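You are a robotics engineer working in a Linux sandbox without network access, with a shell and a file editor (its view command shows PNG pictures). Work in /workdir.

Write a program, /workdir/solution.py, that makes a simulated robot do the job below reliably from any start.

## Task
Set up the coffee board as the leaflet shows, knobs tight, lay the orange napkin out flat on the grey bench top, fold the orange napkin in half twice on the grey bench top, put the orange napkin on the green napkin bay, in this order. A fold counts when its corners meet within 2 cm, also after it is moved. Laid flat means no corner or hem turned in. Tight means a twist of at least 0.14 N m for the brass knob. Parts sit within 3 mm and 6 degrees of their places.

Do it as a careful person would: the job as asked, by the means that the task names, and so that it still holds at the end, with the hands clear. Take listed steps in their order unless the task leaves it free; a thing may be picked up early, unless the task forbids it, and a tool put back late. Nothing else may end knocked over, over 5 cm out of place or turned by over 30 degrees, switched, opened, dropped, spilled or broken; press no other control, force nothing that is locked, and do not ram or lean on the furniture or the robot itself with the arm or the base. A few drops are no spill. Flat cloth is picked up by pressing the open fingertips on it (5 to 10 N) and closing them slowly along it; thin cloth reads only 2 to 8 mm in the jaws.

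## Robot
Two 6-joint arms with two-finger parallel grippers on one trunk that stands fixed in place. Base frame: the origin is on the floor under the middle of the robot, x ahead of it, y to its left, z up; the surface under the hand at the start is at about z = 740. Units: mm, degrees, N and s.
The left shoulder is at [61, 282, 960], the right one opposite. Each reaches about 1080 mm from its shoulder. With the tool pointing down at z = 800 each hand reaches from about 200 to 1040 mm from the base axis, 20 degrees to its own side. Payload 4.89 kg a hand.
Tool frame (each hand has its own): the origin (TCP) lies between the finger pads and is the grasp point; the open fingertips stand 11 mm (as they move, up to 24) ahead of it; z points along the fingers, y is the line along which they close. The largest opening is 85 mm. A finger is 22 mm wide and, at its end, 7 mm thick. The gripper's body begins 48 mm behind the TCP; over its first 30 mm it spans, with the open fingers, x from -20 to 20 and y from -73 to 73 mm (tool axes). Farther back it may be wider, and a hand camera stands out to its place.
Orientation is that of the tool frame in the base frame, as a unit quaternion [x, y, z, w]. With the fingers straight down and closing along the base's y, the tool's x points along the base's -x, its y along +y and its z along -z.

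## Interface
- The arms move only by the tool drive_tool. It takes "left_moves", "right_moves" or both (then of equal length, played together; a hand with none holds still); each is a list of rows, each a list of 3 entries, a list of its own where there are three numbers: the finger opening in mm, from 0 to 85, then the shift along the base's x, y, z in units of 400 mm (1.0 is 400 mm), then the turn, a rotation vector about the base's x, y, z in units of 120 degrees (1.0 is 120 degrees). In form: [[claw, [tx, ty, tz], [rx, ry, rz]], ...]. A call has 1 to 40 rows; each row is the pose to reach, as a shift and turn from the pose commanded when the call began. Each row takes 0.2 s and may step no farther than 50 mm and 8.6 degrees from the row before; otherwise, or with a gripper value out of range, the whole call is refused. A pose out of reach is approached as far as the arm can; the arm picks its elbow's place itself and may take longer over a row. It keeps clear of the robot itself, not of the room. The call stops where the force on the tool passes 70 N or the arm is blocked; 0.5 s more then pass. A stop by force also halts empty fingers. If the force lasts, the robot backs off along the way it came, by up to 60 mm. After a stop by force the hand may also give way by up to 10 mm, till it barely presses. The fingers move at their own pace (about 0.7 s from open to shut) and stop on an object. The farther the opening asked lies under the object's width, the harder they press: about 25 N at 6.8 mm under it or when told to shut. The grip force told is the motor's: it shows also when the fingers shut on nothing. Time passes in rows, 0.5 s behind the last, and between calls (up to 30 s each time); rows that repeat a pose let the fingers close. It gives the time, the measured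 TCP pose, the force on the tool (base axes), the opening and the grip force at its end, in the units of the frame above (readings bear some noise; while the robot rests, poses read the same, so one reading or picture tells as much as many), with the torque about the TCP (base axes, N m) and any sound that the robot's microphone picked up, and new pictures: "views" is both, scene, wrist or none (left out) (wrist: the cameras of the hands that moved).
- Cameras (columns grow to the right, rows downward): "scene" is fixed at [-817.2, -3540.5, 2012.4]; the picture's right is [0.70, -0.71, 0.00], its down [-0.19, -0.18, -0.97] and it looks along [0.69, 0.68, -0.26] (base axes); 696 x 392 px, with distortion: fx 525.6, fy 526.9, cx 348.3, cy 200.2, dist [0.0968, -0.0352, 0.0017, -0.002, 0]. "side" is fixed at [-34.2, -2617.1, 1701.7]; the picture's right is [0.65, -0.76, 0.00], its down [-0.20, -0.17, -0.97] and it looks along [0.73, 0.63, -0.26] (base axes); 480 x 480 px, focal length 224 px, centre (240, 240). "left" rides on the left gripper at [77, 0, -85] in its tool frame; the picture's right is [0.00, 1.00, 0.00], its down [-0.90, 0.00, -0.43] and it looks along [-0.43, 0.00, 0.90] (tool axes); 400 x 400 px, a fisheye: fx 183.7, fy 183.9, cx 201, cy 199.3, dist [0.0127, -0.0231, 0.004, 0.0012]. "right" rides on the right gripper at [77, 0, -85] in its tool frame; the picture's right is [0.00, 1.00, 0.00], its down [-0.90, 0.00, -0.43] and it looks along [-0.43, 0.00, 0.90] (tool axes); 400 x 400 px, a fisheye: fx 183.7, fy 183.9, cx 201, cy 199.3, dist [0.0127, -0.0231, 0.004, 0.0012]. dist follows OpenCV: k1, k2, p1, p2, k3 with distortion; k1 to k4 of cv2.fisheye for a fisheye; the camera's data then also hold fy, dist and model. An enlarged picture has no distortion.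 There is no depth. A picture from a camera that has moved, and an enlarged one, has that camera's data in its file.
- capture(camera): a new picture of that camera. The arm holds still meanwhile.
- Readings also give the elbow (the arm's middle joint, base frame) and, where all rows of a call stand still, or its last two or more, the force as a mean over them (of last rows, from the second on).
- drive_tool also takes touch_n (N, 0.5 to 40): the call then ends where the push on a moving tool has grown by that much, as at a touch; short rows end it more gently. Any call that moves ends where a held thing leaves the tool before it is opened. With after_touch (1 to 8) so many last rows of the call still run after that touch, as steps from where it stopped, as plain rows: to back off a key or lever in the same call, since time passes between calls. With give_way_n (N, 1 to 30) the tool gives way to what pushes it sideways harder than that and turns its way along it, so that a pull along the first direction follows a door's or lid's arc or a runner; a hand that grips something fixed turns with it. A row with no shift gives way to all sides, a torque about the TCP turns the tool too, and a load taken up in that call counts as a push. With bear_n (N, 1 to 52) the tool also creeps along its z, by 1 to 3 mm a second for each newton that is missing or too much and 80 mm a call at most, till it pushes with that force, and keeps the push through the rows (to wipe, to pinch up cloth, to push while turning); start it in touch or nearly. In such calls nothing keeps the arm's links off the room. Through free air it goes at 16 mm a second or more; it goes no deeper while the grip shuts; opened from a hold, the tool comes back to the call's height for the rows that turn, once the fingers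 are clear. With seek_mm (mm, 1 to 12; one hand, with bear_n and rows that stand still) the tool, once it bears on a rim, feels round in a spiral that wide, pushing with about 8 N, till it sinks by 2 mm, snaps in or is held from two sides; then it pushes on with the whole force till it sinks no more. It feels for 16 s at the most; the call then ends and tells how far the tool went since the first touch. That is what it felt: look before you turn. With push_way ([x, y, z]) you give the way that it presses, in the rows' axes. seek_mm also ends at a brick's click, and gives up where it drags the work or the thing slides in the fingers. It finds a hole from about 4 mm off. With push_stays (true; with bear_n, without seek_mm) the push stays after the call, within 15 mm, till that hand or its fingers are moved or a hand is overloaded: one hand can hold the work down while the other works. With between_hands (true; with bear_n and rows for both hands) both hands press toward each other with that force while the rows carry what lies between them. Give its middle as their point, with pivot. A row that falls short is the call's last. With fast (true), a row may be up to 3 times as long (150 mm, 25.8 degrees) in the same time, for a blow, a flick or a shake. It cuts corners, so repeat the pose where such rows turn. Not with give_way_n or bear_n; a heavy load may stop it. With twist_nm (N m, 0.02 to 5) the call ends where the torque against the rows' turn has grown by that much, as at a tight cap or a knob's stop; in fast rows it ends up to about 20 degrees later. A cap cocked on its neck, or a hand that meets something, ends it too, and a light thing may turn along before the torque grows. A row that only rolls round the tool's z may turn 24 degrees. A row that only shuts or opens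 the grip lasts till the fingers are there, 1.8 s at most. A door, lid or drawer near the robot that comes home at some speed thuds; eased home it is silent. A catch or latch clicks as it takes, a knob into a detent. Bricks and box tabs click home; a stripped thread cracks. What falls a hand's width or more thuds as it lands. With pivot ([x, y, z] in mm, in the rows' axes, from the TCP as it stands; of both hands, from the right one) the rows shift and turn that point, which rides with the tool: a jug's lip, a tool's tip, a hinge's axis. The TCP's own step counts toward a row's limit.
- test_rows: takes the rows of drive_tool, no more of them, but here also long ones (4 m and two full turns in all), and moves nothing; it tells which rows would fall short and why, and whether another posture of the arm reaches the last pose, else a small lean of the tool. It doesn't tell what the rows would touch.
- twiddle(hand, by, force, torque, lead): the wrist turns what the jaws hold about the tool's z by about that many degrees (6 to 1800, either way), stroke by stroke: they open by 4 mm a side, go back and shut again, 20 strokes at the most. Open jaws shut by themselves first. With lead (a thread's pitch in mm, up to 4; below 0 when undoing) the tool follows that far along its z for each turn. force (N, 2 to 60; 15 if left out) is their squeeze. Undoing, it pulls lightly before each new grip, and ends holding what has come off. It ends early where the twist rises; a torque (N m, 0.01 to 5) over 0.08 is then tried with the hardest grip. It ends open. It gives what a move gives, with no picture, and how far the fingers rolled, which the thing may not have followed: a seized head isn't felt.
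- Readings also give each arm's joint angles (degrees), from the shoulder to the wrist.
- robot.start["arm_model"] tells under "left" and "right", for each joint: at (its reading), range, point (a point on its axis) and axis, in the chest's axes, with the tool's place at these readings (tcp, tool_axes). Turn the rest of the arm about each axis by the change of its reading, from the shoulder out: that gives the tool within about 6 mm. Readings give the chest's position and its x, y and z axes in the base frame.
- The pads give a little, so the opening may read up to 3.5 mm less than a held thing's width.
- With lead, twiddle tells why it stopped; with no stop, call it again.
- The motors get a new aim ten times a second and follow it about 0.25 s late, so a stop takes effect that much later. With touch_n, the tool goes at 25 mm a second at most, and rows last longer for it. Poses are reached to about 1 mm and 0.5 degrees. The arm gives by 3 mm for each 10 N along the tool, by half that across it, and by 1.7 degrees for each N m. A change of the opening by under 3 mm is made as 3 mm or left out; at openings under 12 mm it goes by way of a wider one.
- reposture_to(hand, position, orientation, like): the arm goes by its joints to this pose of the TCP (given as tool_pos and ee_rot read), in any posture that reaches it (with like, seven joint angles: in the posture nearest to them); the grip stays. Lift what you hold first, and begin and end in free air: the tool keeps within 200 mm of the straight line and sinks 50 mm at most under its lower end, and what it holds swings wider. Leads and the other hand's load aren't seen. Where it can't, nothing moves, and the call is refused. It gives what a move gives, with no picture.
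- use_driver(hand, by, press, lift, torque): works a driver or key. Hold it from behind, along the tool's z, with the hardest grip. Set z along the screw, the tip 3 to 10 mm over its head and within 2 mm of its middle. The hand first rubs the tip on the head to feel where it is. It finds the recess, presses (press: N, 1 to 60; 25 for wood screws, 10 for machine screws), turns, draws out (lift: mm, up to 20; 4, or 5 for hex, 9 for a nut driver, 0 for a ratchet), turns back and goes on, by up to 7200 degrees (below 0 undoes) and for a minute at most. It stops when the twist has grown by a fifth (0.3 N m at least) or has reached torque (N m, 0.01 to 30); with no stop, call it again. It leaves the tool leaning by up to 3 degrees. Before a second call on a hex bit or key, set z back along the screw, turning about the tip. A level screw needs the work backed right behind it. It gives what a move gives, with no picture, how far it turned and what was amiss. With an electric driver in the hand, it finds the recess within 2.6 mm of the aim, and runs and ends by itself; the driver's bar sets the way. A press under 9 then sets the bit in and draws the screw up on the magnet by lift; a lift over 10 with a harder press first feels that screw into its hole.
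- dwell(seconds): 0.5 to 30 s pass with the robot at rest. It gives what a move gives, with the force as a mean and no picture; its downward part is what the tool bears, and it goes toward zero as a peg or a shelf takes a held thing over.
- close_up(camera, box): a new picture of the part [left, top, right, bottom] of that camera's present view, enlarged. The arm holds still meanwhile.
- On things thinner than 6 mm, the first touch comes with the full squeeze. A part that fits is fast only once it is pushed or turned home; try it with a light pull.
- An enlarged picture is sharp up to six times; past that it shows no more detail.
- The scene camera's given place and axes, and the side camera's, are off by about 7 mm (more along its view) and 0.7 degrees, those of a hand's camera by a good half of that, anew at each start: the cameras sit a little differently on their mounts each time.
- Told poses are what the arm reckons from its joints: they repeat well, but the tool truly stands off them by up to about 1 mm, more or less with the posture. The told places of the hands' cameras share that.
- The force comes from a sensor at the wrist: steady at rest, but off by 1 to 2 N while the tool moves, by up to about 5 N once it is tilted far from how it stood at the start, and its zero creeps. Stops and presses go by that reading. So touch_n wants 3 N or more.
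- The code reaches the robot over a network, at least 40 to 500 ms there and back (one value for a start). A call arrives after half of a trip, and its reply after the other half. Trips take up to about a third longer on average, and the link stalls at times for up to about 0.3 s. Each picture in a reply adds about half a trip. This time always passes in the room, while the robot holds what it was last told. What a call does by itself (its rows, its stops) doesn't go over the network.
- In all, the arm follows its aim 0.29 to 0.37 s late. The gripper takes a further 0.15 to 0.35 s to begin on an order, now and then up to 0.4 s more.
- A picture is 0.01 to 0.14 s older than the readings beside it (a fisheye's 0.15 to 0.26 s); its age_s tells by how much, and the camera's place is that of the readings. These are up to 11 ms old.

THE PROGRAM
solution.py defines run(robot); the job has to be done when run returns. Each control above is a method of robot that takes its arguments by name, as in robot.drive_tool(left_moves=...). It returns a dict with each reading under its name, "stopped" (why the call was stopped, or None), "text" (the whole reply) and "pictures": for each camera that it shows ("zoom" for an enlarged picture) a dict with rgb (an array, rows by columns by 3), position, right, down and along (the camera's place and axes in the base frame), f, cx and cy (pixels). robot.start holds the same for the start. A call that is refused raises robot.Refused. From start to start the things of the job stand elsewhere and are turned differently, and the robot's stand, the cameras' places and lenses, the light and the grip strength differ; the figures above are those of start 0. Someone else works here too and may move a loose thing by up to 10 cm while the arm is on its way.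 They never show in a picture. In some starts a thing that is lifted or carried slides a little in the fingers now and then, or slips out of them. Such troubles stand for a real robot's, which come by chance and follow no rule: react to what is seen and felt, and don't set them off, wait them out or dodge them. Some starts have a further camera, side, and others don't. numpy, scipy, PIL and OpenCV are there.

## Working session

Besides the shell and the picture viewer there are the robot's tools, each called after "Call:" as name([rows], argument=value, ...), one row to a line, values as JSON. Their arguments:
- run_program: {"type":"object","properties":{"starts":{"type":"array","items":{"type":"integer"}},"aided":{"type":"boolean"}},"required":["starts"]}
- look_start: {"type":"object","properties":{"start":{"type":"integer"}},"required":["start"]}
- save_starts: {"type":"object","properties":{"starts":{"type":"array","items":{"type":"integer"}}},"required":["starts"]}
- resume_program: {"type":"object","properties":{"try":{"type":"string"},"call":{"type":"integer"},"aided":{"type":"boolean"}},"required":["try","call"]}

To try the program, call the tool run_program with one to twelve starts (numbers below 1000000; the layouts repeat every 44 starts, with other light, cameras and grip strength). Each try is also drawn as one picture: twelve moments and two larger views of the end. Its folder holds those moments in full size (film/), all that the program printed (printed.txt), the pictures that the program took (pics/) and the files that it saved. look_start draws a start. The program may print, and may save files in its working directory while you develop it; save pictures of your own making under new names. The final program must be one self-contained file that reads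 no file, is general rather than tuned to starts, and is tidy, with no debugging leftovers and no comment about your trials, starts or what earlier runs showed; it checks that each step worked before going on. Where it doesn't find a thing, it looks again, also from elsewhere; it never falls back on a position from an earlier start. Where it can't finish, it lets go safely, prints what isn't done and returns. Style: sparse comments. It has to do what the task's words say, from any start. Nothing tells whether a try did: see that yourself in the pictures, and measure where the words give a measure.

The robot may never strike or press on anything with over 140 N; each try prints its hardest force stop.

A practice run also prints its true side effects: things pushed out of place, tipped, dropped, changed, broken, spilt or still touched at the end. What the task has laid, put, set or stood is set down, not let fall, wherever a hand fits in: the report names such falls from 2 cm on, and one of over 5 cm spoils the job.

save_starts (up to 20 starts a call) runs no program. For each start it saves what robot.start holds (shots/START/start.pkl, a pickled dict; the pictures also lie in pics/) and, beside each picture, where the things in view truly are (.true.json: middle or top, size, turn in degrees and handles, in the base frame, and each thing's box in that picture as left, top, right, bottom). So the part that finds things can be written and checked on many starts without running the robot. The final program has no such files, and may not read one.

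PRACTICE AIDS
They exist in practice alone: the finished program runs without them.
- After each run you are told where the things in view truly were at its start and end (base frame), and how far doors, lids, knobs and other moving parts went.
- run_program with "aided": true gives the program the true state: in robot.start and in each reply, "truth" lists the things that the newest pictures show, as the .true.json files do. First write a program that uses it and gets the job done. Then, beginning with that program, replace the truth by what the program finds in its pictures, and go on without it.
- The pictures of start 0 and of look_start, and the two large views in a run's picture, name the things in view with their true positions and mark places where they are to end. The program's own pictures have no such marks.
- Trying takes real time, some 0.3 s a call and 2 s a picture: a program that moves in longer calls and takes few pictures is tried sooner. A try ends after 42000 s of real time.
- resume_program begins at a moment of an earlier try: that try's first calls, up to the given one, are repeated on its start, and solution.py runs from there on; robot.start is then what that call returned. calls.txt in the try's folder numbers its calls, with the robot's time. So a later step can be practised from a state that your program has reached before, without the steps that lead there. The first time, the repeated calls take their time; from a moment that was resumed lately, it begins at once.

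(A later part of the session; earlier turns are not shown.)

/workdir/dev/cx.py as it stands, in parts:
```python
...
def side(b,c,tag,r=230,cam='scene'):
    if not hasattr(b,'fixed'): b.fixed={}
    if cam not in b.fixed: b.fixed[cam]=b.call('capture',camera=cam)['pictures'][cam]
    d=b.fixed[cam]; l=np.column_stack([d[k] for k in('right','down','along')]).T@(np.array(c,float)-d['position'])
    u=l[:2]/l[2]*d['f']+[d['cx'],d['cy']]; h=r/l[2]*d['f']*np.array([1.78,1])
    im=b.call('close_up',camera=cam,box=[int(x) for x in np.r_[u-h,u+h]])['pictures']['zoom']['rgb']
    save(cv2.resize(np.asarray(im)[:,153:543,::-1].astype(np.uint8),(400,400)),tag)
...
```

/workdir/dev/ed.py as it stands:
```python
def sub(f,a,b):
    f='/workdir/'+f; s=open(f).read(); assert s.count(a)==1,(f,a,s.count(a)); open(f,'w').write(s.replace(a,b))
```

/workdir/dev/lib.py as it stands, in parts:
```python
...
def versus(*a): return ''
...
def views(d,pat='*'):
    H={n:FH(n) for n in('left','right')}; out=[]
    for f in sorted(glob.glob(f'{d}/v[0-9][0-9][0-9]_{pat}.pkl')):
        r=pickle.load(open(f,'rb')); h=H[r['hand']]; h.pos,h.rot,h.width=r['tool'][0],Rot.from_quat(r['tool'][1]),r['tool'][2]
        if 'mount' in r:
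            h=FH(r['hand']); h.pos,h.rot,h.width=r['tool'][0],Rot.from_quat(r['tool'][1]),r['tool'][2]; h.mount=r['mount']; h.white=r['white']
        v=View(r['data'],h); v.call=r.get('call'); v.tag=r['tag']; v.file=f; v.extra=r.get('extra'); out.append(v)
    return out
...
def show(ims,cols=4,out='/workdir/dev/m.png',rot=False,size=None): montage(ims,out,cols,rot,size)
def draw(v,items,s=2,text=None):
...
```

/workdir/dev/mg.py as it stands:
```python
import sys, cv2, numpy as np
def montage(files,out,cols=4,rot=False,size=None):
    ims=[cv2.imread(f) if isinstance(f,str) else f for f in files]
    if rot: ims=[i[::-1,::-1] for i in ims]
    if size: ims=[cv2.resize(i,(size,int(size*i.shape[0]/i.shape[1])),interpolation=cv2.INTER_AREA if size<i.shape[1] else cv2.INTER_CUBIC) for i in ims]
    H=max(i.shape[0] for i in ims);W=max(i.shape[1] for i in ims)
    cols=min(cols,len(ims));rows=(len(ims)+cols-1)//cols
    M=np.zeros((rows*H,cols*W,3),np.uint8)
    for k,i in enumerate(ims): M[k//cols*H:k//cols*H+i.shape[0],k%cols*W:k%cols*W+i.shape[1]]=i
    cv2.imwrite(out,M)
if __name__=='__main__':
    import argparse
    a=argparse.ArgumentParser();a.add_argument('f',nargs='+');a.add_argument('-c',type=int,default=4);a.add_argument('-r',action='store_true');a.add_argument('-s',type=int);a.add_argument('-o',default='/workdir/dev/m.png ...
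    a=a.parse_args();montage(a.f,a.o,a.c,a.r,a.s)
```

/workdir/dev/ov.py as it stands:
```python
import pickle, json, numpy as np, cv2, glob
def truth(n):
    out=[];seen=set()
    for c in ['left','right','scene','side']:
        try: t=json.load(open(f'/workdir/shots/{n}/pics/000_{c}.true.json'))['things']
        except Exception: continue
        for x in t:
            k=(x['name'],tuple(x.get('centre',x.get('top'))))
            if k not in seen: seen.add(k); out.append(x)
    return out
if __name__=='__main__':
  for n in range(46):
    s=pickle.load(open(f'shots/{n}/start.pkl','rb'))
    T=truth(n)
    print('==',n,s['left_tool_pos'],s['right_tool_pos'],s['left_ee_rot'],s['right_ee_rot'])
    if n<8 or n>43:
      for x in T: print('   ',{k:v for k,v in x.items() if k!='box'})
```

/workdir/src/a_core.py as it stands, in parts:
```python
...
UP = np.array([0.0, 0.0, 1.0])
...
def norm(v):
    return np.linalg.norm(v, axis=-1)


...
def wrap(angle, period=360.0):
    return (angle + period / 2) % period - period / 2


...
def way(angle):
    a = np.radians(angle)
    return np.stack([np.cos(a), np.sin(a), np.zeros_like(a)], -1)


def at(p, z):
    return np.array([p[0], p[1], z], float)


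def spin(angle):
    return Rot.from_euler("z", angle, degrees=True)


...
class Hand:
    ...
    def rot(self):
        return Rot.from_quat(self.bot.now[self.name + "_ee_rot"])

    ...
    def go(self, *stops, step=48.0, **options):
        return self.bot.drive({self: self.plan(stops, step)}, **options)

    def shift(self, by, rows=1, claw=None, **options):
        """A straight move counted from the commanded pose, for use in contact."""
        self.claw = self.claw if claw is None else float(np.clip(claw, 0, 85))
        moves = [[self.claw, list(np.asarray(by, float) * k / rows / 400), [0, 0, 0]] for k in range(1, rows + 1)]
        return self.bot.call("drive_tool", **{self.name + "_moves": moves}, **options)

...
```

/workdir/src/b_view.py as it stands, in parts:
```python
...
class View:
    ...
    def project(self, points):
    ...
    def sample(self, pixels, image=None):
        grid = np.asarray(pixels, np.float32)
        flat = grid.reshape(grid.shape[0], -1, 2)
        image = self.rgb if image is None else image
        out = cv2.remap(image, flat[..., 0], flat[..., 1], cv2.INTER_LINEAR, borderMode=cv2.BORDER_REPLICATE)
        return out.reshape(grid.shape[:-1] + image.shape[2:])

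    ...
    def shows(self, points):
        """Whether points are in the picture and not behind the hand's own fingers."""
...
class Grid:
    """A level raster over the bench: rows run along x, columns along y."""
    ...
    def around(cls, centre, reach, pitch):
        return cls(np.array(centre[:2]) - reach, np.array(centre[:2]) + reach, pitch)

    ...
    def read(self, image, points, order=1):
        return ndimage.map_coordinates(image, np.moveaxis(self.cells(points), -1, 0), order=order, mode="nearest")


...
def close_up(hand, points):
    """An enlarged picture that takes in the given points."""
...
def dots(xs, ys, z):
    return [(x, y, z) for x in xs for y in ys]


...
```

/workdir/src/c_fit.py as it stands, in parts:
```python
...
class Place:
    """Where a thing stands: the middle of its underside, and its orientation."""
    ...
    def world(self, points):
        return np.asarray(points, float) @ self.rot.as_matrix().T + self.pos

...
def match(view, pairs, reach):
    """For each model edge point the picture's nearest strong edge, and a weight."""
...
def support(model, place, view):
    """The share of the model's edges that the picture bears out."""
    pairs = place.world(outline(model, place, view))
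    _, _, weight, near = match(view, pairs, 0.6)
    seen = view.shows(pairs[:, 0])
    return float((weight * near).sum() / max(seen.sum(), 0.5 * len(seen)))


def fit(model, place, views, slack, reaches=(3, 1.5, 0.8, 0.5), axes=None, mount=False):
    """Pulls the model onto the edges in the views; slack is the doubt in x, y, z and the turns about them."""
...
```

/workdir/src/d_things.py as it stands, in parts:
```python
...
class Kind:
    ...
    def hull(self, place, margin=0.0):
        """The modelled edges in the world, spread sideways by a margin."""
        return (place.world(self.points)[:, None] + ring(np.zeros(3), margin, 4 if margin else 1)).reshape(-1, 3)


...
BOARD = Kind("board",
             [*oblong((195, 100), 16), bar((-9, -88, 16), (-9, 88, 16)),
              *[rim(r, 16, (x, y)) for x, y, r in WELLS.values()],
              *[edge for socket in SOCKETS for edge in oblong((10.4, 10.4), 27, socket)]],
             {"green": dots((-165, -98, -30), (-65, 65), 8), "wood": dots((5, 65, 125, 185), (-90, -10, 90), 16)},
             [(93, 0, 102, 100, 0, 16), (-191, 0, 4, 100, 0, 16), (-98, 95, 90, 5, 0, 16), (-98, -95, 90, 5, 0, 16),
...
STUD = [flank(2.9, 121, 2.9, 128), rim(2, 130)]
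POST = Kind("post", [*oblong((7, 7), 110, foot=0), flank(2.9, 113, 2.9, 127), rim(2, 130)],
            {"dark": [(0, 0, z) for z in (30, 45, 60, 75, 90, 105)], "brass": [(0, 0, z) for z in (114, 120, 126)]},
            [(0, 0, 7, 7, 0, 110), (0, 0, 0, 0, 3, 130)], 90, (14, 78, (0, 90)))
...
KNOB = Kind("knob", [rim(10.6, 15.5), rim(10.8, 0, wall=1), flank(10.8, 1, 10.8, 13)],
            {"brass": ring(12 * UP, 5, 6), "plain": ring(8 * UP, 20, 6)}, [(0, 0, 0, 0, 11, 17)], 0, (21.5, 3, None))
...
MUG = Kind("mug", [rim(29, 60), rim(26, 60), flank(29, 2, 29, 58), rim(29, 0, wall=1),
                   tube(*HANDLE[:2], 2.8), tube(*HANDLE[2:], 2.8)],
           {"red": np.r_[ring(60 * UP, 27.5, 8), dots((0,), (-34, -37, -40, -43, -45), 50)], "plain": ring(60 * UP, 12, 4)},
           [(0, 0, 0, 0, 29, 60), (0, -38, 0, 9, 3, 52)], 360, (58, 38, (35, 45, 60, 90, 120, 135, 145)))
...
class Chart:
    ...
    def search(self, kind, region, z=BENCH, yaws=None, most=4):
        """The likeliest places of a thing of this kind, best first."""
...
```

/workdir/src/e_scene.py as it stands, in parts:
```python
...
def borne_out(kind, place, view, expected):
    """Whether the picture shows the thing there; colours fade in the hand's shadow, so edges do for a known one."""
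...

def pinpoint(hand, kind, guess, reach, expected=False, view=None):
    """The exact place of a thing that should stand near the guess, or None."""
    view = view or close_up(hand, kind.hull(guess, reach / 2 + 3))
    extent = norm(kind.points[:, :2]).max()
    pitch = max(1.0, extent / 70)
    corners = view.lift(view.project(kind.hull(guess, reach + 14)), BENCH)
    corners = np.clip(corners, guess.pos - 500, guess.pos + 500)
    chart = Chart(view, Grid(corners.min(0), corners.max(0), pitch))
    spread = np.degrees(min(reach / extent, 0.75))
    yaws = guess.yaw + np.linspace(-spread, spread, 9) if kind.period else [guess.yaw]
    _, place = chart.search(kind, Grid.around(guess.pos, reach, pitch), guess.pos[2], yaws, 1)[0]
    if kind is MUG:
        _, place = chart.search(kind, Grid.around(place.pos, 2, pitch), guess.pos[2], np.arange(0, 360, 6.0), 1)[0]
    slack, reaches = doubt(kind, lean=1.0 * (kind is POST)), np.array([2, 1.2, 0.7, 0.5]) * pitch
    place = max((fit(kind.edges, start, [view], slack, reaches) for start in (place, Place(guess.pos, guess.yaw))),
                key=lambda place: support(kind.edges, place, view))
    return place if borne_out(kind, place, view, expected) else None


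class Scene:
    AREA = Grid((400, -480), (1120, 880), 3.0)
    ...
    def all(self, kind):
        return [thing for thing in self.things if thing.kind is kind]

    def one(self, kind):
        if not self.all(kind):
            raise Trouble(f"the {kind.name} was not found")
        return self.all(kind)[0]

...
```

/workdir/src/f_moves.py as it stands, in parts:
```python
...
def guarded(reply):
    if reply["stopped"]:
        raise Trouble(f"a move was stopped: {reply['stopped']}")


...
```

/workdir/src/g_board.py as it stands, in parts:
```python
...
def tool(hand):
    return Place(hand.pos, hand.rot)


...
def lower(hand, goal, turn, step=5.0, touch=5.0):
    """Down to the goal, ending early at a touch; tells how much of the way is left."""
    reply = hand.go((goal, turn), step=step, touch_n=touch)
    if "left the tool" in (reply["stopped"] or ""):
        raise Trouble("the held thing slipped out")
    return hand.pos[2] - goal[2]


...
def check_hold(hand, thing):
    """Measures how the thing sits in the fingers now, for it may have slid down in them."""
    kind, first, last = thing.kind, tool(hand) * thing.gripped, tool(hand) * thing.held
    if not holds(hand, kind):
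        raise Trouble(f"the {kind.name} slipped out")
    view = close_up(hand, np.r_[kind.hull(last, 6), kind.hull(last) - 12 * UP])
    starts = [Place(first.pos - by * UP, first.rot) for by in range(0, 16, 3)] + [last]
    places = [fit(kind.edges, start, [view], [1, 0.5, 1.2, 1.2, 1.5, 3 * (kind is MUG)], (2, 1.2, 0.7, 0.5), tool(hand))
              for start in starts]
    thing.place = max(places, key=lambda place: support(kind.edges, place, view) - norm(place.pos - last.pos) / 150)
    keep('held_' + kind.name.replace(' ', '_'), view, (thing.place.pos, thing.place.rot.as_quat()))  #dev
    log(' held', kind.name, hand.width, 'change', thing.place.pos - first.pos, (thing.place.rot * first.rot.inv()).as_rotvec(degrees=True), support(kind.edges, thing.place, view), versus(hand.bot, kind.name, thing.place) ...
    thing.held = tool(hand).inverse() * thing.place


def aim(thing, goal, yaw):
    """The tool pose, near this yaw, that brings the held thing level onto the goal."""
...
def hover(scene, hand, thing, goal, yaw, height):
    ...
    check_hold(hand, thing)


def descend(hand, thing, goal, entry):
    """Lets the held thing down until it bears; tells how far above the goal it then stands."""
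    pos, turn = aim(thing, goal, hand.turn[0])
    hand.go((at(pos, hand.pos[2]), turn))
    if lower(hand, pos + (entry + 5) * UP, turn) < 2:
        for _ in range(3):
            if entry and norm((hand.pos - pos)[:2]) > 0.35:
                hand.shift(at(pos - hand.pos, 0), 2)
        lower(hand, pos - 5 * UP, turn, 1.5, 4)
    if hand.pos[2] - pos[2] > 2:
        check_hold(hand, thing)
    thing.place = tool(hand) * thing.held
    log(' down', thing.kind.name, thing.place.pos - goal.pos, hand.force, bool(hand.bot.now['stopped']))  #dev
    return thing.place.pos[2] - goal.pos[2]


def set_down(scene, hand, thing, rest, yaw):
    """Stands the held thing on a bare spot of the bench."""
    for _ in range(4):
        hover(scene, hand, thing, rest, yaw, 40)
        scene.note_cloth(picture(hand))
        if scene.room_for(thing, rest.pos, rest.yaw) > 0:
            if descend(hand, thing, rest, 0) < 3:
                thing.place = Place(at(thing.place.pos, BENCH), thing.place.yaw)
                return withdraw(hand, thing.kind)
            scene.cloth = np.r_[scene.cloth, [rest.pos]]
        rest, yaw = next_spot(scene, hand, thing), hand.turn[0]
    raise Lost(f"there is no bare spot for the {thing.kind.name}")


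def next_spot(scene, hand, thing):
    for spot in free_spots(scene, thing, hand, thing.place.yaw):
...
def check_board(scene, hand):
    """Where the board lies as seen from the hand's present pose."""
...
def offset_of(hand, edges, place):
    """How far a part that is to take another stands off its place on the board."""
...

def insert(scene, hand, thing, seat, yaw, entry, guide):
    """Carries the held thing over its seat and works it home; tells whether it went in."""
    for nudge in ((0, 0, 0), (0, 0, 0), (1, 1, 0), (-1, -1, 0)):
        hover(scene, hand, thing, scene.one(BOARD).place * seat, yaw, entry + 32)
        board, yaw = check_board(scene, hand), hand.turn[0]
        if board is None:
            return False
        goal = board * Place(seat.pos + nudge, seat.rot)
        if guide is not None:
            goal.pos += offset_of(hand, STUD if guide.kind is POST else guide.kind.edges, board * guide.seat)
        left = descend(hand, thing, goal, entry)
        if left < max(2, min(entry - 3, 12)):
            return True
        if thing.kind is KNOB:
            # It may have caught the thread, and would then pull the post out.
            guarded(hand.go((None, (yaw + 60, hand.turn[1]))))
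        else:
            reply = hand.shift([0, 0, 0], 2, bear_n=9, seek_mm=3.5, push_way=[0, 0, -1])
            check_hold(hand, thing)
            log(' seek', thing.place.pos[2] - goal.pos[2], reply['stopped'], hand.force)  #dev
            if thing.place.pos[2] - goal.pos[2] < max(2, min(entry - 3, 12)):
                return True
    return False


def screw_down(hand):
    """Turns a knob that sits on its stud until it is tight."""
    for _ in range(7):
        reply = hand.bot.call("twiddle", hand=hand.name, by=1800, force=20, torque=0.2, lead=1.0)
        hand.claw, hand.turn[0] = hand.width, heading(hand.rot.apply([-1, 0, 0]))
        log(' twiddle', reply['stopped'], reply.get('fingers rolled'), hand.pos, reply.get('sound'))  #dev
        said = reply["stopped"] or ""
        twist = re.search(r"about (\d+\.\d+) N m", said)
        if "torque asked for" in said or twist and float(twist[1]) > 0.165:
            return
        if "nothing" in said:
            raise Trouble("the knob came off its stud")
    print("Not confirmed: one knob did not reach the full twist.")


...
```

View /workdir/dev/m.png

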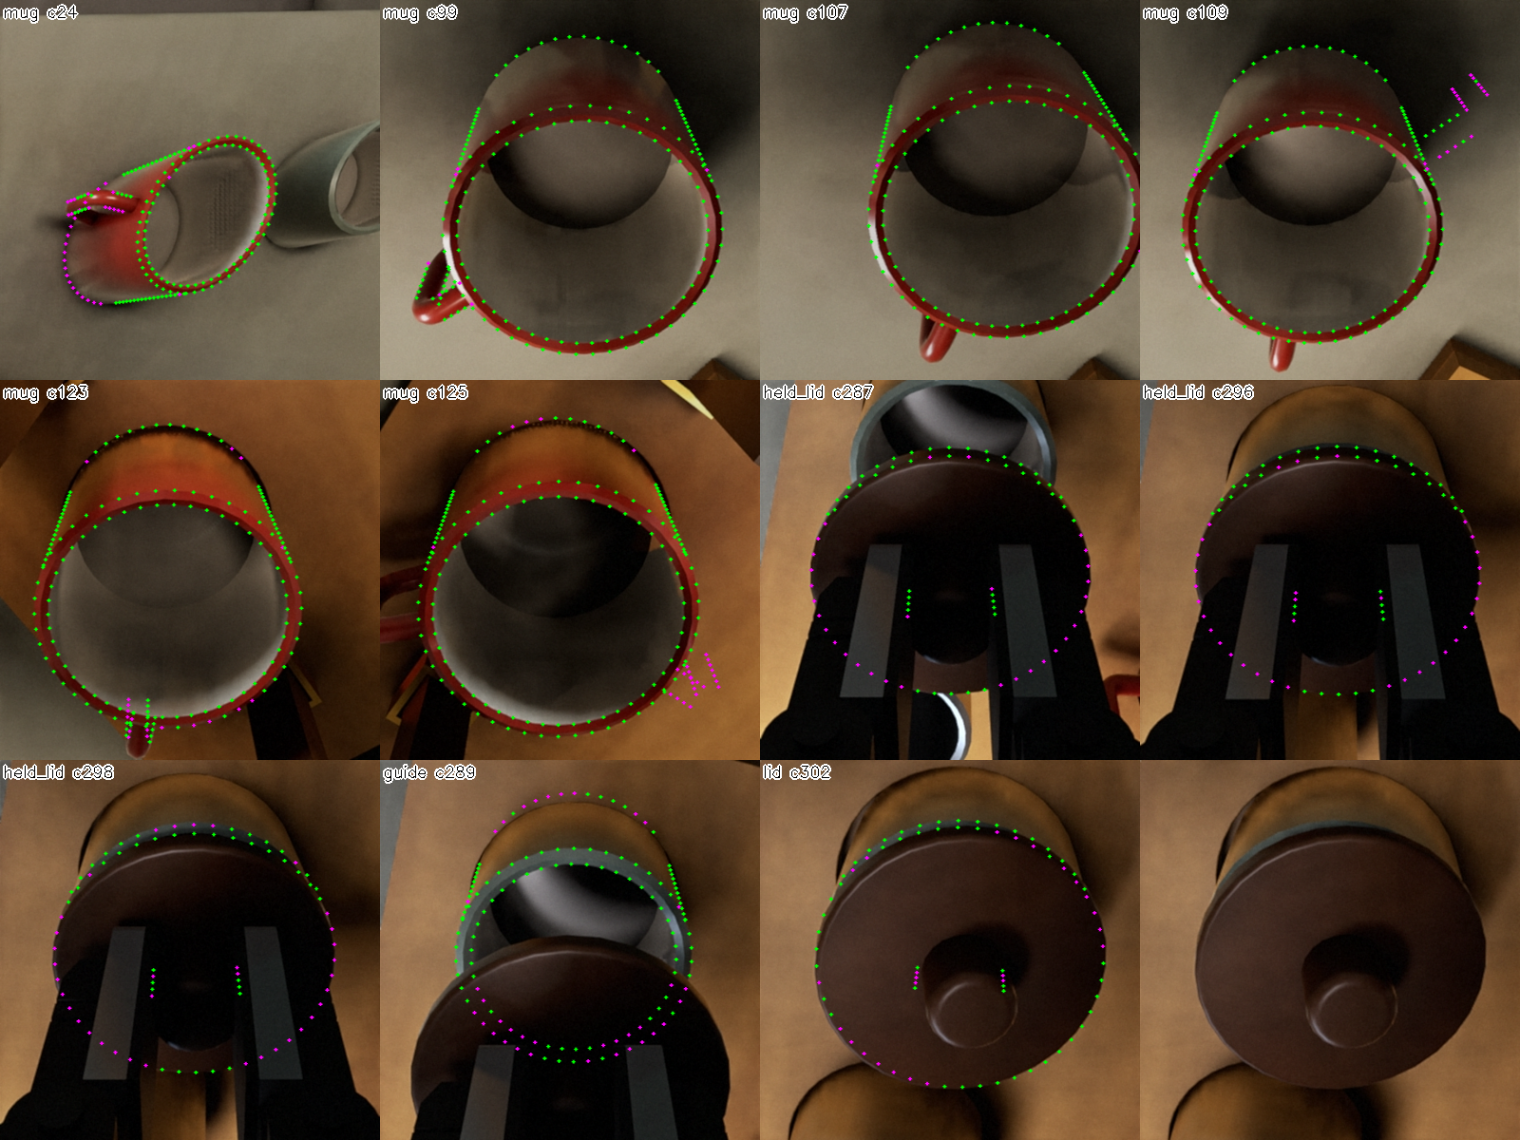

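```bash
cd /workdir && cat > /tmp/e.py <<'E'
import sys; sys.path.insert(0,'/workdir/dev')
from ed import sub
G='src/g_board.py'; S='src/e_scene.py'
sub(S,'''def pinpoint(hand, kind''','''def by_handle(view, pos):
    """The mug's place, turned to where its handle shows redder than what lies to either side; or None."""
    yaws = np.arange(0, 360, 2.0)
    points = pos + 50 * UP + way(yaws - 90)[:, None] * np.array([[36], [39], [42], [45]])
    colours = view.sample(view.project(points)) / view.hand.white
    red = (colours[..., 0] - colours[..., 1]) / (colours[..., 0] + colours[..., 1] + 0.15)
    contrast = ((red - np.maximum(np.roll(red, 7, 0), np.roll(red, -7, 0))) * view.shows(points)).mean(1)
    log('   handle', yaws[contrast.argmax()], contrast.max(), np.sort(contrast[np.abs(wrap(yaws - yaws[contrast.argmax()])) > 15])[-1])  #dev
    return Place(pos, yaws[contrast.argmax()]) if contrast.max() > 0.05 else None


def pinpoint(hand, kind''')
sub(S,'''    view = view or close_up(hand, kind.hull(guess, reach / 2 + 3))
''','''    turns = range(0, 360, 45) if kind is MUG else (0,)
    view = view or close_up(hand, [kind.hull(guess * Place(np.zeros(3), turn), reach / 2 + 3) for turn in turns])
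''')
sub(S,'''    if kind is MUG:
        _, place = chart.search(kind, Grid.around(place.pos, 2, pitch), guess.pos[2], np.arange(0, 360, 6.0), 1)[0]
''','')
sub(S,'''    return place if borne_out(kind, place, view, expected) else None
''','''    if kind is MUG:
        place = by_handle(view, place.pos)
        place = place and fit(kind.edges, place, [view], slack, reaches)
    return place if place and borne_out(kind, place, view, expected) else None
''')
sub(G,'''    view = close_up(hand, np.r_[kind.hull(last, 6), kind.hull(last) - 12 * UP])
    starts = [Place(first.pos - by * UP, first.rot) for by in range(0, 16, 3)] + [last]
    places = [fit(kind.edges, start, [view], [1, 0.5, 1.2, 1.2, 1.5, 3 * (kind is MUG)], (2, 1.2, 0.7, 0.5), tool(hand))
''','''    view = close_up(hand, np.r_[kind.hull(last, 6), kind.hull(last) - 12 * UP, kind.hull(last) + 4 * UP])
    starts = [Place(first.pos - by * UP, first.rot) for by in range(-9 * (kind is POST), 19, 3)] + [last]
    places = [fit(kind.edges, start, [view], [0.7, 0.5, 1.2, 1, 1.2, 3 * (kind is MUG)], (2, 1.2, 0.7, 0.5), tool(hand))
''')
sub(G,"norm(place.pos - last.pos) / 150)","norm(place.pos - last.pos) / 200)")
a=open('/workdir/'+G).read(); i=a.index('def descend('); j=a.index('def set_down(')
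sub(G,a[i:j],'''def descend(hand, thing, goal, entry):
    """Lets the held thing down until it bears; tells how far above the goal it then stands."""
    pos, turn = aim(thing, goal, hand.turn[0])
    level = max(hand.pos[2] + 3, pos[2] + entry + 3)
    guarded(hand.go((at(hand.pos, level),), (at(pos, level), turn), (None,)))
    if level < pos[2] + entry + 6 or lower(hand, pos + (entry + 4) * UP, turn) < 2:
        for _ in range(3):
            if entry and norm((hand.pos - pos)[:2]) > 0.25:
                hand.shift(at(pos - hand.pos, 0), 2)
        lower(hand, pos - 5 * UP, turn, 0.8 if entry in range(1, 20) else 1.5, 3.5)
    if hand.pos[2] - pos[2] > entry + 2:
        check_hold(hand, thing)
    thing.place = tool(hand) * thing.held
    log(' down', thing.kind.name, thing.place.pos - goal.pos, hand.force, versus(hand.bot, thing.kind.name, thing.place))  #dev
    return thing.place.pos[2] - goal.pos[2]


def hemmed_in(hand):
    """Whether the held thing meets a wall on either side, as it does in its socket."""
    across, forces = hand.rot.apply([0, 1, 0]), []
    hand.shift(3 * UP, 2)
    for by in (2, -4, 2):
        hand.shift(by * across, 3)
        hand.shift([0, 0, 0], 2)
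        forces.append(hand.force @ across)
    hand.shift(-2 * UP, 2)
    log(' hemmed', np.array(forces))  #dev
    return abs(forces[1] - forces[0]) > 2


''')
a=open('/workdir/'+G).read(); i=a.index('def insert('); j=a.index('def screw_down(')
sub(G,a[i:j],'''def insert(scene, hand, thing, seat, yaw, entry, guide):
    """Carries the held thing over its seat and feels for the way in; tells whether it went home."""
    kind = thing.kind
    pecks = sorted(dots(range(-3, 4), range(-2, 3), 0), key=lambda peck: np.hypot(peck[0], 1.6 * peck[1]))
    for attempt in range(4):
        hover(scene, hand, thing, scene.one(BOARD).place * seat, yaw, entry + 32)
        board, yaw = check_board(scene, hand), hand.turn[0]
        if board is None:
            return False
        goal = board * seat
        if guide is not None:
            goal.pos += offset_of(hand, STUD if guide.kind is POST else guide.kind.edges, board * guide.seat)
        for peck in [pecks[max(attempt - 1, 0)]] if kind is KNOB else pecks[:11 + 8 * attempt]:
            nudge = spin(yaw).apply(peck) * (0.8 if kind is POST else 1.3)
            left = descend(hand, thing, Place(goal.pos + nudge, goal.rot), entry)
            if left < np.clip(entry / 2 - 1.5, 2, 10) and (kind is not POST or hemmed_in(hand)):
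                log(' in', kind.name, attempt, peck)  #dev
                return True
            if not entry / 2 < left < entry + 3:
                break
        if kind is KNOB:
            # It may have caught the thread, and would then pull the post out.
            guarded(hand.go((None, (yaw + 60, hand.turn[1]))))
    return False


''')
E
python3 /tmp/e.py; cat > dev/f5.py <<'E'
exec(open('/workdir/dev/lib.py').read())
out=[]
def log(*a): out.append(a[1:])
for d in sorted(glob.glob('runs/055_start*'))+sorted(glob.glob('runs/017_start*')):
    r=[]
    for v in views(d,'mug'):
        pl=Place(v.extra[0],Rot.from_quat(v.extra[1]))
        if support(MUG.edges,pl,v)<.6: continue
        by_handle(v,pl.pos); y,c,riv=out[-1]; r.append(f'{wrap(y-pl.yaw):.0f}:{c:.2f}/{riv:.2f}')
    print(d[5:],*r)
E
python3 dev/f5.py; grep -h '^ down' runs/055_start*/log.txt | grep -v -E 'post|lid' | sed 's/\[ */[/g' | awk '{k=$2; s=$0; sub(/^[^[]*\[/,"",s); split(s,a,/[] ]+/); z[k]=z[k]" "int(a[3]*10)/10} END{for(k in z)print k,z[k]}'
```

```text
055_start1 -0:0.27/0.08 -2:0.21/0.08 16:0.22/0.10
055_start10 3:0.36/0.24 -4:0.23/0.04 14:0.19/0.08
055_start12 -30:0.35/0.21 -37:0.51/0.02 96:0.31/0.05 0:0.20/0.09 125:0.16/0.12 -3:0.15/0.09 -2:0.13/0.06
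055_start14 1:0.39/0.29 -4:0.17/0.03 -4:0.15/0.03
055_start15 0:0.40/0.09 -3:0.16/0.03 14:0.17/0.04
055_start19 0:0.38/0.25
055_start2 -1:0.41/0.03
055_start21 -4:0.26/0.18 -3:0.21/0.09 -130:0.17/0.09 7:0.19/0.08
055_start3 -0:0.27/0.07 -3:0.10/0.04 -4:0.09/0.04
055_start7 3:0.26/0.02
055_start8 9:0.26/0.01 -3:0.44/0.05 -134:0.47/0.03 -133:0.40/0.03 1:0.21/0.03 -111:0.10/0.08
055_start9 0:0.41/0.10 -11:0.12/0.04 -10:0.13/0.04
017_start0 178:0.20/0.02 -53:0.33/0.02 -2:0.35/0.02 -2:0.30/0.02 -130:0.29/0.03 20:0.15/0.14 -2:0.32/0.02 -1:0.15/0.09
017_start11 -1:0.39/0.03 -2:0.25/0.04 12:0.13/0.06
017_start35 3:0.31/0.27 -4:0.21/0.05 13:0.15/0.08
017_start4 20:0.30/0.25 1:0.12/0.03 -3:0.14/0.05
017_start5 -7:0.13/0.08 4:0.21/0.15 4:0.25/0.17 -4:0.13/0.13
017_start6 66:0.31/0.19 -0:0.40/0.03 4:0.24/0.08 -15:0.07/0.07
017_start9 -43:0.40/0.08 -0:0.46/0.03 -3:0.15/0.05 -3:0.16/0.06
glass  0.1 0.2 0 0 0 0.2 0 0.3 0.1 0
sugar  0 -0.1 -0.3 -0.4 0 -0.3 0 -0.3 -0.2
knob  0.3 0 1.1 0 -0.8 0 -0.3 0 -0.3 0 -0.3 0.4 0 -0.6 -0.7 0.8 0.4 0.6 -0.5 -0.2 -0.5 0.2 -0.7 -0.3 -1.7 0.9 -0.3 0 -0.4
bridge  0.1 -0.5 -0.1 0.8 -0.1 -0.8 0 -0.2 -0.9 0.1 -0.9
filter  -0.1 -2.3 0.3 0 0.3 0.3 -2.1 -0.3 0
dripper  0 -0.3 -0.1 -0.3 -0.6 -0.3 -0.4 10.1 -0.4
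milk  -0.5 0 0 -0.1 -0.1 -0.1 -0.2 0.1 -0.2
mug  0.1 0.5 0 0 -0.7 -0.1 0.2 -0.2 0 0.2
```

```bash
cd /workdir && cat > dev/f4.py <<'E'
exec(open('/workdir/dev/lib.py').read())
def log(*a): pass
ims=[]
for d,k in (('055_start1',2),('055_start10',2),('055_start12',0),('055_start12',1),('055_start12',2),('055_start12',4),('055_start21',2),('055_start9',1),('017_start0',0),('017_start0',5),('017_start4',0),('017_start6',3)):
    vs=[(v,Place(v.extra[0],Rot.from_quat(v.extra[1]))) for v in views('runs/'+d,'mug')]
    v,pl=[x for x in vs if support(MUG.edges,x[1],x[0])>=.6][k]
    im=draw(v,[(MUG.edges[-2:],pl)],1,f'{d} {k}'); h=by_handle(v,pl.pos)
    for p in h.world([(0,-r,50) for r in (36,39,42,45)]): cv2.circle(im,tuple(int(x) for x in v.project(p)),2,(255,255,0),-1)
    ims.append(im)
show(ims,4,size=340)
E
python3 dev/f4.py
```

```text
(no output)
```

View /workdir/dev/m.png

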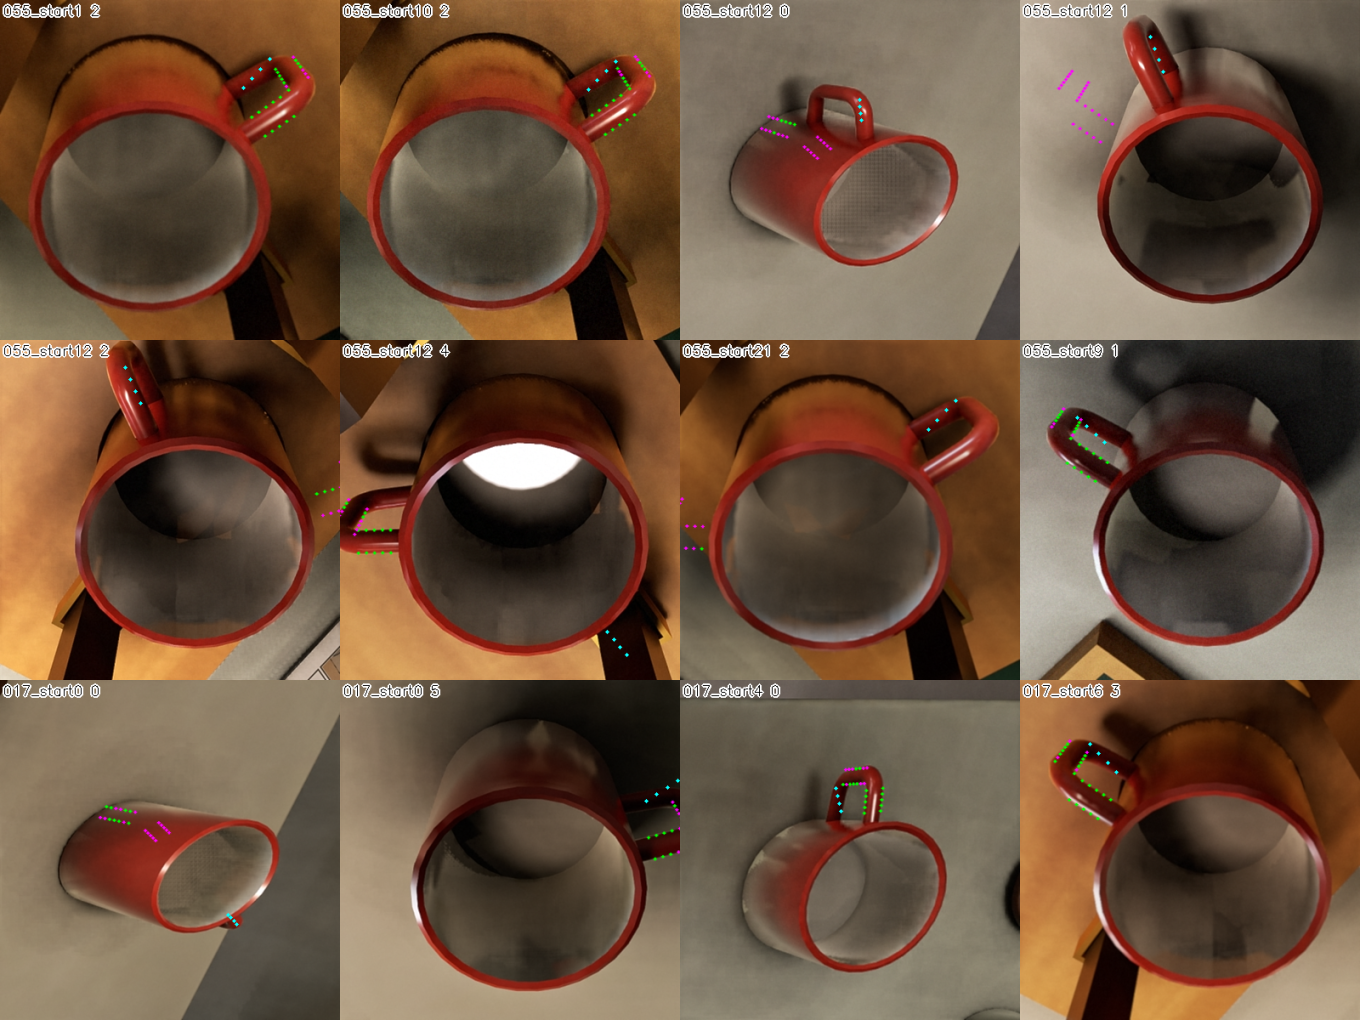

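```bash
cd /workdir && cat > /tmp/e.py <<'E'
import sys; sys.path.insert(0,'/workdir/dev')
from ed import sub
S='src/e_scene.py'
a=open('/workdir/'+S).read(); i=a.index('def by_handle('); j=a.index('def pinpoint(')
sub(S,a[i:j],'''def by_handle(view, pos):
    """The mug's place, turned to where its handle shows redder than what lies to either side; or None."""
    yaws = np.arange(0, 360, 2.0)
    loop = np.array([(r, z) for r in (35, 38, 41) for z in (50.5, 16.5)] + [(44, 48), (44, 19)] + [(45.7, z) for z in range(24, 45, 5)])
    points = pos + loop[:, 1:] * UP + way(yaws - 90)[:, None] * loop[:, :1]
    colours = view.sample(view.project(points)) / view.hand.white
    red = (colours[..., 0] - colours[..., 1]) / (colours[..., 0] + colours[..., 1] + 0.1)
    climb = (view.eye - points) * ((60 - loop[:, 1]) / (view.eye[2] - points[..., 2]))[..., None]
    seen = view.shows(points) & np.all([norm((points + s * climb - pos)[..., :2]) > 30 for s in np.linspace(0, 1, 6)], 0)
    sides = [np.roll(red, by, 0) for by in (-7, 7)]
    contrast = (np.clip(red - (np.maximum(*sides) + np.mean(sides, 0)) / 2, -0.1, 0.3) * seen).sum(1) / np.maximum(seen.sum(1), 6)
    log('   handle', yaws[contrast.argmax()], contrast.max(), np.sort(contrast[np.abs(wrap(yaws - yaws[contrast.argmax()])) > 15])[-1])  #dev
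    return Place(pos, yaws[contrast.argmax()]) if contrast.max() > 0.05 else None


''')
E
python3 /tmp/e.py; python3 dev/f5.py
```

```text
055_start1 -2:0.21/0.04 -2:0.23/0.05 -4:0.19/0.03
055_start10 -3:0.24/0.05 -4:0.23/0.04 -2:0.18/0.03
055_start12 -34:0.19/0.09 -29:0.27/0.01 98:0.25/0.06 -6:0.17/0.04 3:0.21/0.17 1:0.14/0.09 4:0.18/0.04
055_start14 -5:0.21/0.05 2:0.21/0.03 2:0.19/0.06
055_start15 2:0.25/0.04 -3:0.24/0.05 -4:0.18/0.03
055_start19 -8:0.24/0.06
055_start2 -1:0.25/0.02
055_start21 -8:0.24/0.06 -3:0.26/0.03 -148:0.20/0.05 -1:0.20/0.07
055_start3 -2:0.20/0.03 3:0.19/0.03 2:0.16/0.05
055_start7 -3:0.20/0.04
055_start8 1:0.17/0.00 -1:0.26/0.02 -134:0.25/0.03 -133:0.25/0.02 1:0.25/0.07 -131:0.12/0.10
055_start9 -6:0.17/0.03 1:0.18/0.10 -0:0.17/0.06
017_start0 178:0.10/0.04 -57:0.24/0.00 -2:0.16/0.01 -2:0.25/0.07 -130:0.23/0.03 -2:0.30/0.11 -2:0.25/0.06 -1:0.22/0.03
017_start11 -1:0.24/0.03 -2:0.25/0.06 -4:0.20/0.04
017_start35 -3:0.23/0.05 -4:0.23/0.05 -3:0.19/0.03
017_start4 -2:0.24/0.04 3:0.22/0.04 3:0.20/0.05
017_start5 -7:0.08/0.07 4:0.27/0.03 2:0.23/0.04 2:0.17/0.09
017_start6 74:0.20/0.04 2:0.29/0.00 4:0.22/0.02 1:0.17/0.13
017_start9 -47:0.17/0.03 2:0.30/0.01 3:0.19/0.10 -1:0.16/0.06
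```

```bash
cd /workdir && cat > /tmp/e.py <<'E'
import sys; sys.path.insert(0,'/workdir/dev')
from ed import sub
S='src/e_scene.py'
sub(S,'''    """The mug's place, turned to where its handle shows redder than what lies to either side; or None."""''','''    """The mug's likely places: turned to where its handle shows redder than what lies to either side."""''')
sub(S,'''    return Place(pos, yaws[contrast.argmax()]) if contrast.max() > 0.05 else None
''','''    return [Place(pos, yaws[contrast.argmax()] + by) for by in (0, -4, 4) if contrast.max() > 0.06]
''')
sub(S,'''    place = max((fit(kind.edges, start, [view], slack, reaches) for start in (place, Place(guess.pos, guess.yaw))),
                key=lambda place: support(kind.edges, place, view))
    if kind is MUG:
        place = by_handle(view, place.pos)
        place = place and fit(kind.edges, place, [view], slack, reaches)
''','''
    def best(starts):
        return max((fit(kind.edges, start, [view], slack, reaches) for start in starts),
                   key=lambda place: support(kind.edges, place, view), default=None)

    place = best([place, Place(guess.pos, guess.yaw)])
    if kind is MUG:
        place = best(by_handle(view, place.pos))
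''')
E
python3 /tmp/e.py; cat > dev/ns.py <<'E'
import sys,re,glob
# short napkin story per start
for d in sys.argv[1:]:
    t=open(d+'/log.txt').read(); k=t.find('BOARD DONE')
    if k<0: print(d[5:],'no board'); continue
    out=[]
    for l in t[k:].split('\n'):
        m=re.match(r's(\d+) t(\d+) c\d+ (\w+)( \d)? sh (\S+).*sq \[(\d+),(\d+)\]( \| open (\S+))?',l)
        if m:
            if m[3]=='look': out.append(f'{m[1]}:{(m[9] or m[5])[1:]}'+(f'/{m[6]}/{m[7]}' if float(m[5])>.85 else ''))
            elif m[3]=='bay': out.append('BAY '+' '.join(re.findall(r'SPREAD \d+ xy \d+',l)))
            elif m[3]=='folds': out.append(f'[F{m[4].strip()} s{m[1]} t{m[2]} '+' '.join(re.findall(r'=\d+|SPREAD \d+',l))+']')
        elif l.startswith('  pull'): out.append('p')
        elif l.startswith('  taut'): out.append('R')
        elif l.startswith(('BOARD','FLAT','NAPKIN','TROUBLE','CRASH','holder',' trouble')): out.append('{'+re.sub(r' +',' ',l.replace(' trouble ','').replace('the ',''))[:60]+'}')
    o=[]
    for x in out:
        if len(o)>1 and x==o[-2] and x[0]=='{': continue
        o.append(x)
    print(d[5:],' '.join(o)[:1500])
E
python3 dev/ns.py runs/055_start{1,3,8,9,10,12,14,15,21}
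```

```text
055_start1 {BOARD DONE 932.5 c347} {holder at [ 817.4 -314.52 740. ] 75.9 for [ 817.38 -314.66 7} 1:.31 R {napkin slipped out of fingers} 3:.31 R 5:.51 R 7:.78 R 9:.96/262/105 {FLAT 1108.9} [F0 s10 t1111 ] [F1 s13 t1211 =5 =1] {a move was stopped: stopped in row 10 (left hand): arm was b} [F1 s15 t1300 =5 =2] [F1 s16 t1368 =5 =4] {a move was stopped: stopped in row 9 (left hand): arm was bl} [F1 s17 t1435 =4 =4] {a move was stopped: stopped in row 10 (left hand): arm was b} [F1 s18 t1502 =3 =3] {a move was stopped: stopped in row 9 (left hand): arm was bl} [F1 s19 t1569 =4 =3] [F1 s20 t1635 =4 =4] {a move was stopped: stopped in row 9 (left hand): arm was bl} [F1 s21 t1702 =4 =4] [F1 s22 t1769 =3 =4] {a move was stopped: stopped in row 10 (left hand): arm was b} [F1 s23 t1837 =4 =3] [F1 s24 t1906 =4 =3] {a move was stopped: stopped in row 10 (left hand): arm was b} [F1 s25 t1973 =4 =3] {CRASH capped}
055_start3 {BOARD DONE 869.5 c324} {holder at [ 817.81 -344.9 740. ] 104.63 for [ 817.76 -345.29} 1:.3 R 3:.44 R 5:.74 p 6:.71 R 8:.76 R 10:.75 R 12:.78 p 13:.73 15:.76 p 16:.77 p 17:.76 {left hand did not get to its place} {left hand did not get to its place} {TROUBLE Trouble('left hand did not get to its place')} {holder at [ 750.87 -179.69 740. ] 103.91 for [ 686.69 -144.6} {holder at [771.13 -99.51 740. ] 104.54 for [ 686.69 -144.64 } {holder at [ 771.53 -100.15 740. ] 104.67 for [ 686.69 -144.6} {holder at [771.06 -99.98 740. ] 104.41 for [ 686.69 -144.64 } {holder at [ 770.68 -119.42 740. ] 104.51 for [ 686.69 -144.6} {holder at [771.41 -99.55 740. ] 104.35 for [ 686.69 -144.64 } {TROUBLE Lost('post holder could not be moved')}
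055_start8 {BOARD DONE 967.0 c317} 1:.29 3:.33 R 5:.55 R 7:.8 R 9:.95/226/120 p 10:.9/224/116 p 11:.96/236/124 R 13:.97/245/142 R 15:.98/254/125 p 16:.94/255/110 {FLAT 1253.9} [F0 s17 t1257 ] {a move was stopped: stopped in row 8 (left hand): arm was bl} [F0 s19 t1358 ] [F0 s20 t1434 ] {a move was stopped: stopped in row 8 (left hand): arm was bl} [F0 s21 t1510 ] [F0 s22 t1585 ] {a move was stopped: stopped in row 8 (left hand): arm was bl} [F0 s23 t1661 ] [F0 s24 t1738 ] {a move was stopped: stopped in row 8 (left hand): arm was bl} [F0 s25 t1814 ] [F0 s26 t1890 ] {a move was stopped: stopped in row 9 (left hand): arm was bl} [F0 s27 t1965 ] {a move was stopped: stopped in row 8 (left hand): arm was bl} [F0 s28 t2041 ] {CRASH capped}
055_start9 {BOARD DONE 857.6 c313} {holder at [ 863.59 -327.94 740. ] 81.2 for [ 863.35 -327.86 } 1:.31 3:.32 R 5:.41 R 7:.86 R 9:.78 p 10:.72 12:.76 p 13:.78 p 14:.76 R 16:.76 R 18:.81 p 19:.77 p 20:.82 R 22:.85 R 24:.85 R 26:.85/184/136 R 28:.8 R 30:.84 R 32:.78 R 34:.81 R 36:.77 38:.78 R 40:.8 R 42:.78 44:.82 46:.8 R 48:.79 50:.81 52:.81 R 54:.79 R 56:.76 R 58:.83 p {TROUBLE Lost('napkin would not lie flat')} {holder at [ 788.96 -127.88 740. ] 81.03 for [ 789.42 -128.05}
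055_start10 {BOARD DONE 853.0 c334} 1:.37 3:.37 R 5:.76 R 7:.76 R 9:.88/217/148 R 11:.87/215/145 R 13:.86/223/139 p 14:.89/232/110 p 15:.91/246/110 p 16:.95/250/112 p 17:.93/251/111 {FLAT 1080.1} [F0 s18 t1082 ] [F1 s21 t1179 =10 =17] [F2 s24 t1265 SPREAD 20] BAY SPREAD 24 xy 22 {NAPKIN DONE 1351.6}
055_start12 {BOARD DONE 1020.4 c346} {holder at [ 860.62 -484.83 740. ] 86.07 for [ 859.53 -484.19} 1:.31 R 3:.42 5:.45 R 7:.86/228/107 p 8:.97/261/100 {FLAT 1194.2} [F0 s9 t1197 ] {a move was stopped: stopped in row 9 (left hand): arm was bl} [F0 s12 t1323 ] [F0 s14 t1425 ] {a move was stopped: stopped in row 9 (left hand): arm was bl} [F0 s16 t1527 ] [F0 s17 t1605 ] {a move was stopped: stopped in row 10 (left hand): arm was b} [F0 s18 t1683 ] [F0 s19 t1762 ] {a move was stopped: stopped in row 9 (left hand): arm was bl} [F0 s22 t1885 ] [F0 s24 t1986 ] {a move was stopped: stopped in row 10 (left hand): arm was b} [F0 s26 t2088 ] {a move was stopped: stopped in row 9 (left hand): arm was bl} {CRASH capped}
055_start14 {BOARD DONE 927.8 c291} 1:.25 R 3:.46 R 5:.71 R 7:.69 R 9:.74 R 11:.96/253/105 {FLAT 1125.4} [F0 s12 t1129 ] [F1 s15 t1243 =4 =9] {a move was stopped: stopped in row 11 (left hand): arm was b} [F1 s17 t1344 =3 =7] [F1 s18 t1421 =8 =4] {a move was stopped: stopped in row 11 (left hand): arm was b} [F1 s19 t1499 =4 =8] [F1 s20 t1576 =3 =7] {a move was stopped: stopped in row 11 (left hand): arm was b} [F1 s21 t1653 =7 =3] [F1 s22 t1730 =7 =3] {a move was stopped: stopped in row 11 (left hand): arm was b} [F1 s23 t1807 =3 =7] [F1 s24 t1885 =3 =7] {a move was stopped: stopped in row 11 (left hand): arm was b} [F1 s25 t1962 =3 =7] {CRASH capped}
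055_start15 {BOARD DONE 798.0 c302} 1:.28 R 3:.42 R 5:.74 p 6:.76 p 7:.91/248/103 p 8:.97/258/100 {FLAT 923.4} [F0 s9 t925 ] [F1 s12 t1021 =5 =1] [F2 s15 t1106 SPREAD 6] BAY SPREAD 13 xy 13 {NAPKIN DONE 1191.8}
055_start21 {BOARD DONE 844.9 c324} 1:.26 3:.28 R 5:.43 R 7:.68 R 9:.85 p 10:.81 12:.83 14:.83 R 16:.84 R 18:.9/227/113 p 19:.93/239/115 p 20:.89/239/114 p 21:.94/243/115 p 22:.9/243/118 p 23:.96/245/116 R 25:.91/235/122 p 26:.87 p 27:.91/240/111 p 28:.89/246/109 p 29:.95/247/107 p 30:.93/249/108 R 32:.9/244/103 p 33:.93/247/101 p 34:.91/252/104 p 35:.96/253/102 {FLAT 1329.2} [F0 s36 t1331 ] [F1 s39 t1429 =9 =17] [F2 s43 t1531 SPREAD 12] BAY SPREAD 23 xy 20 {NAPKIN DONE 1617.3}
```

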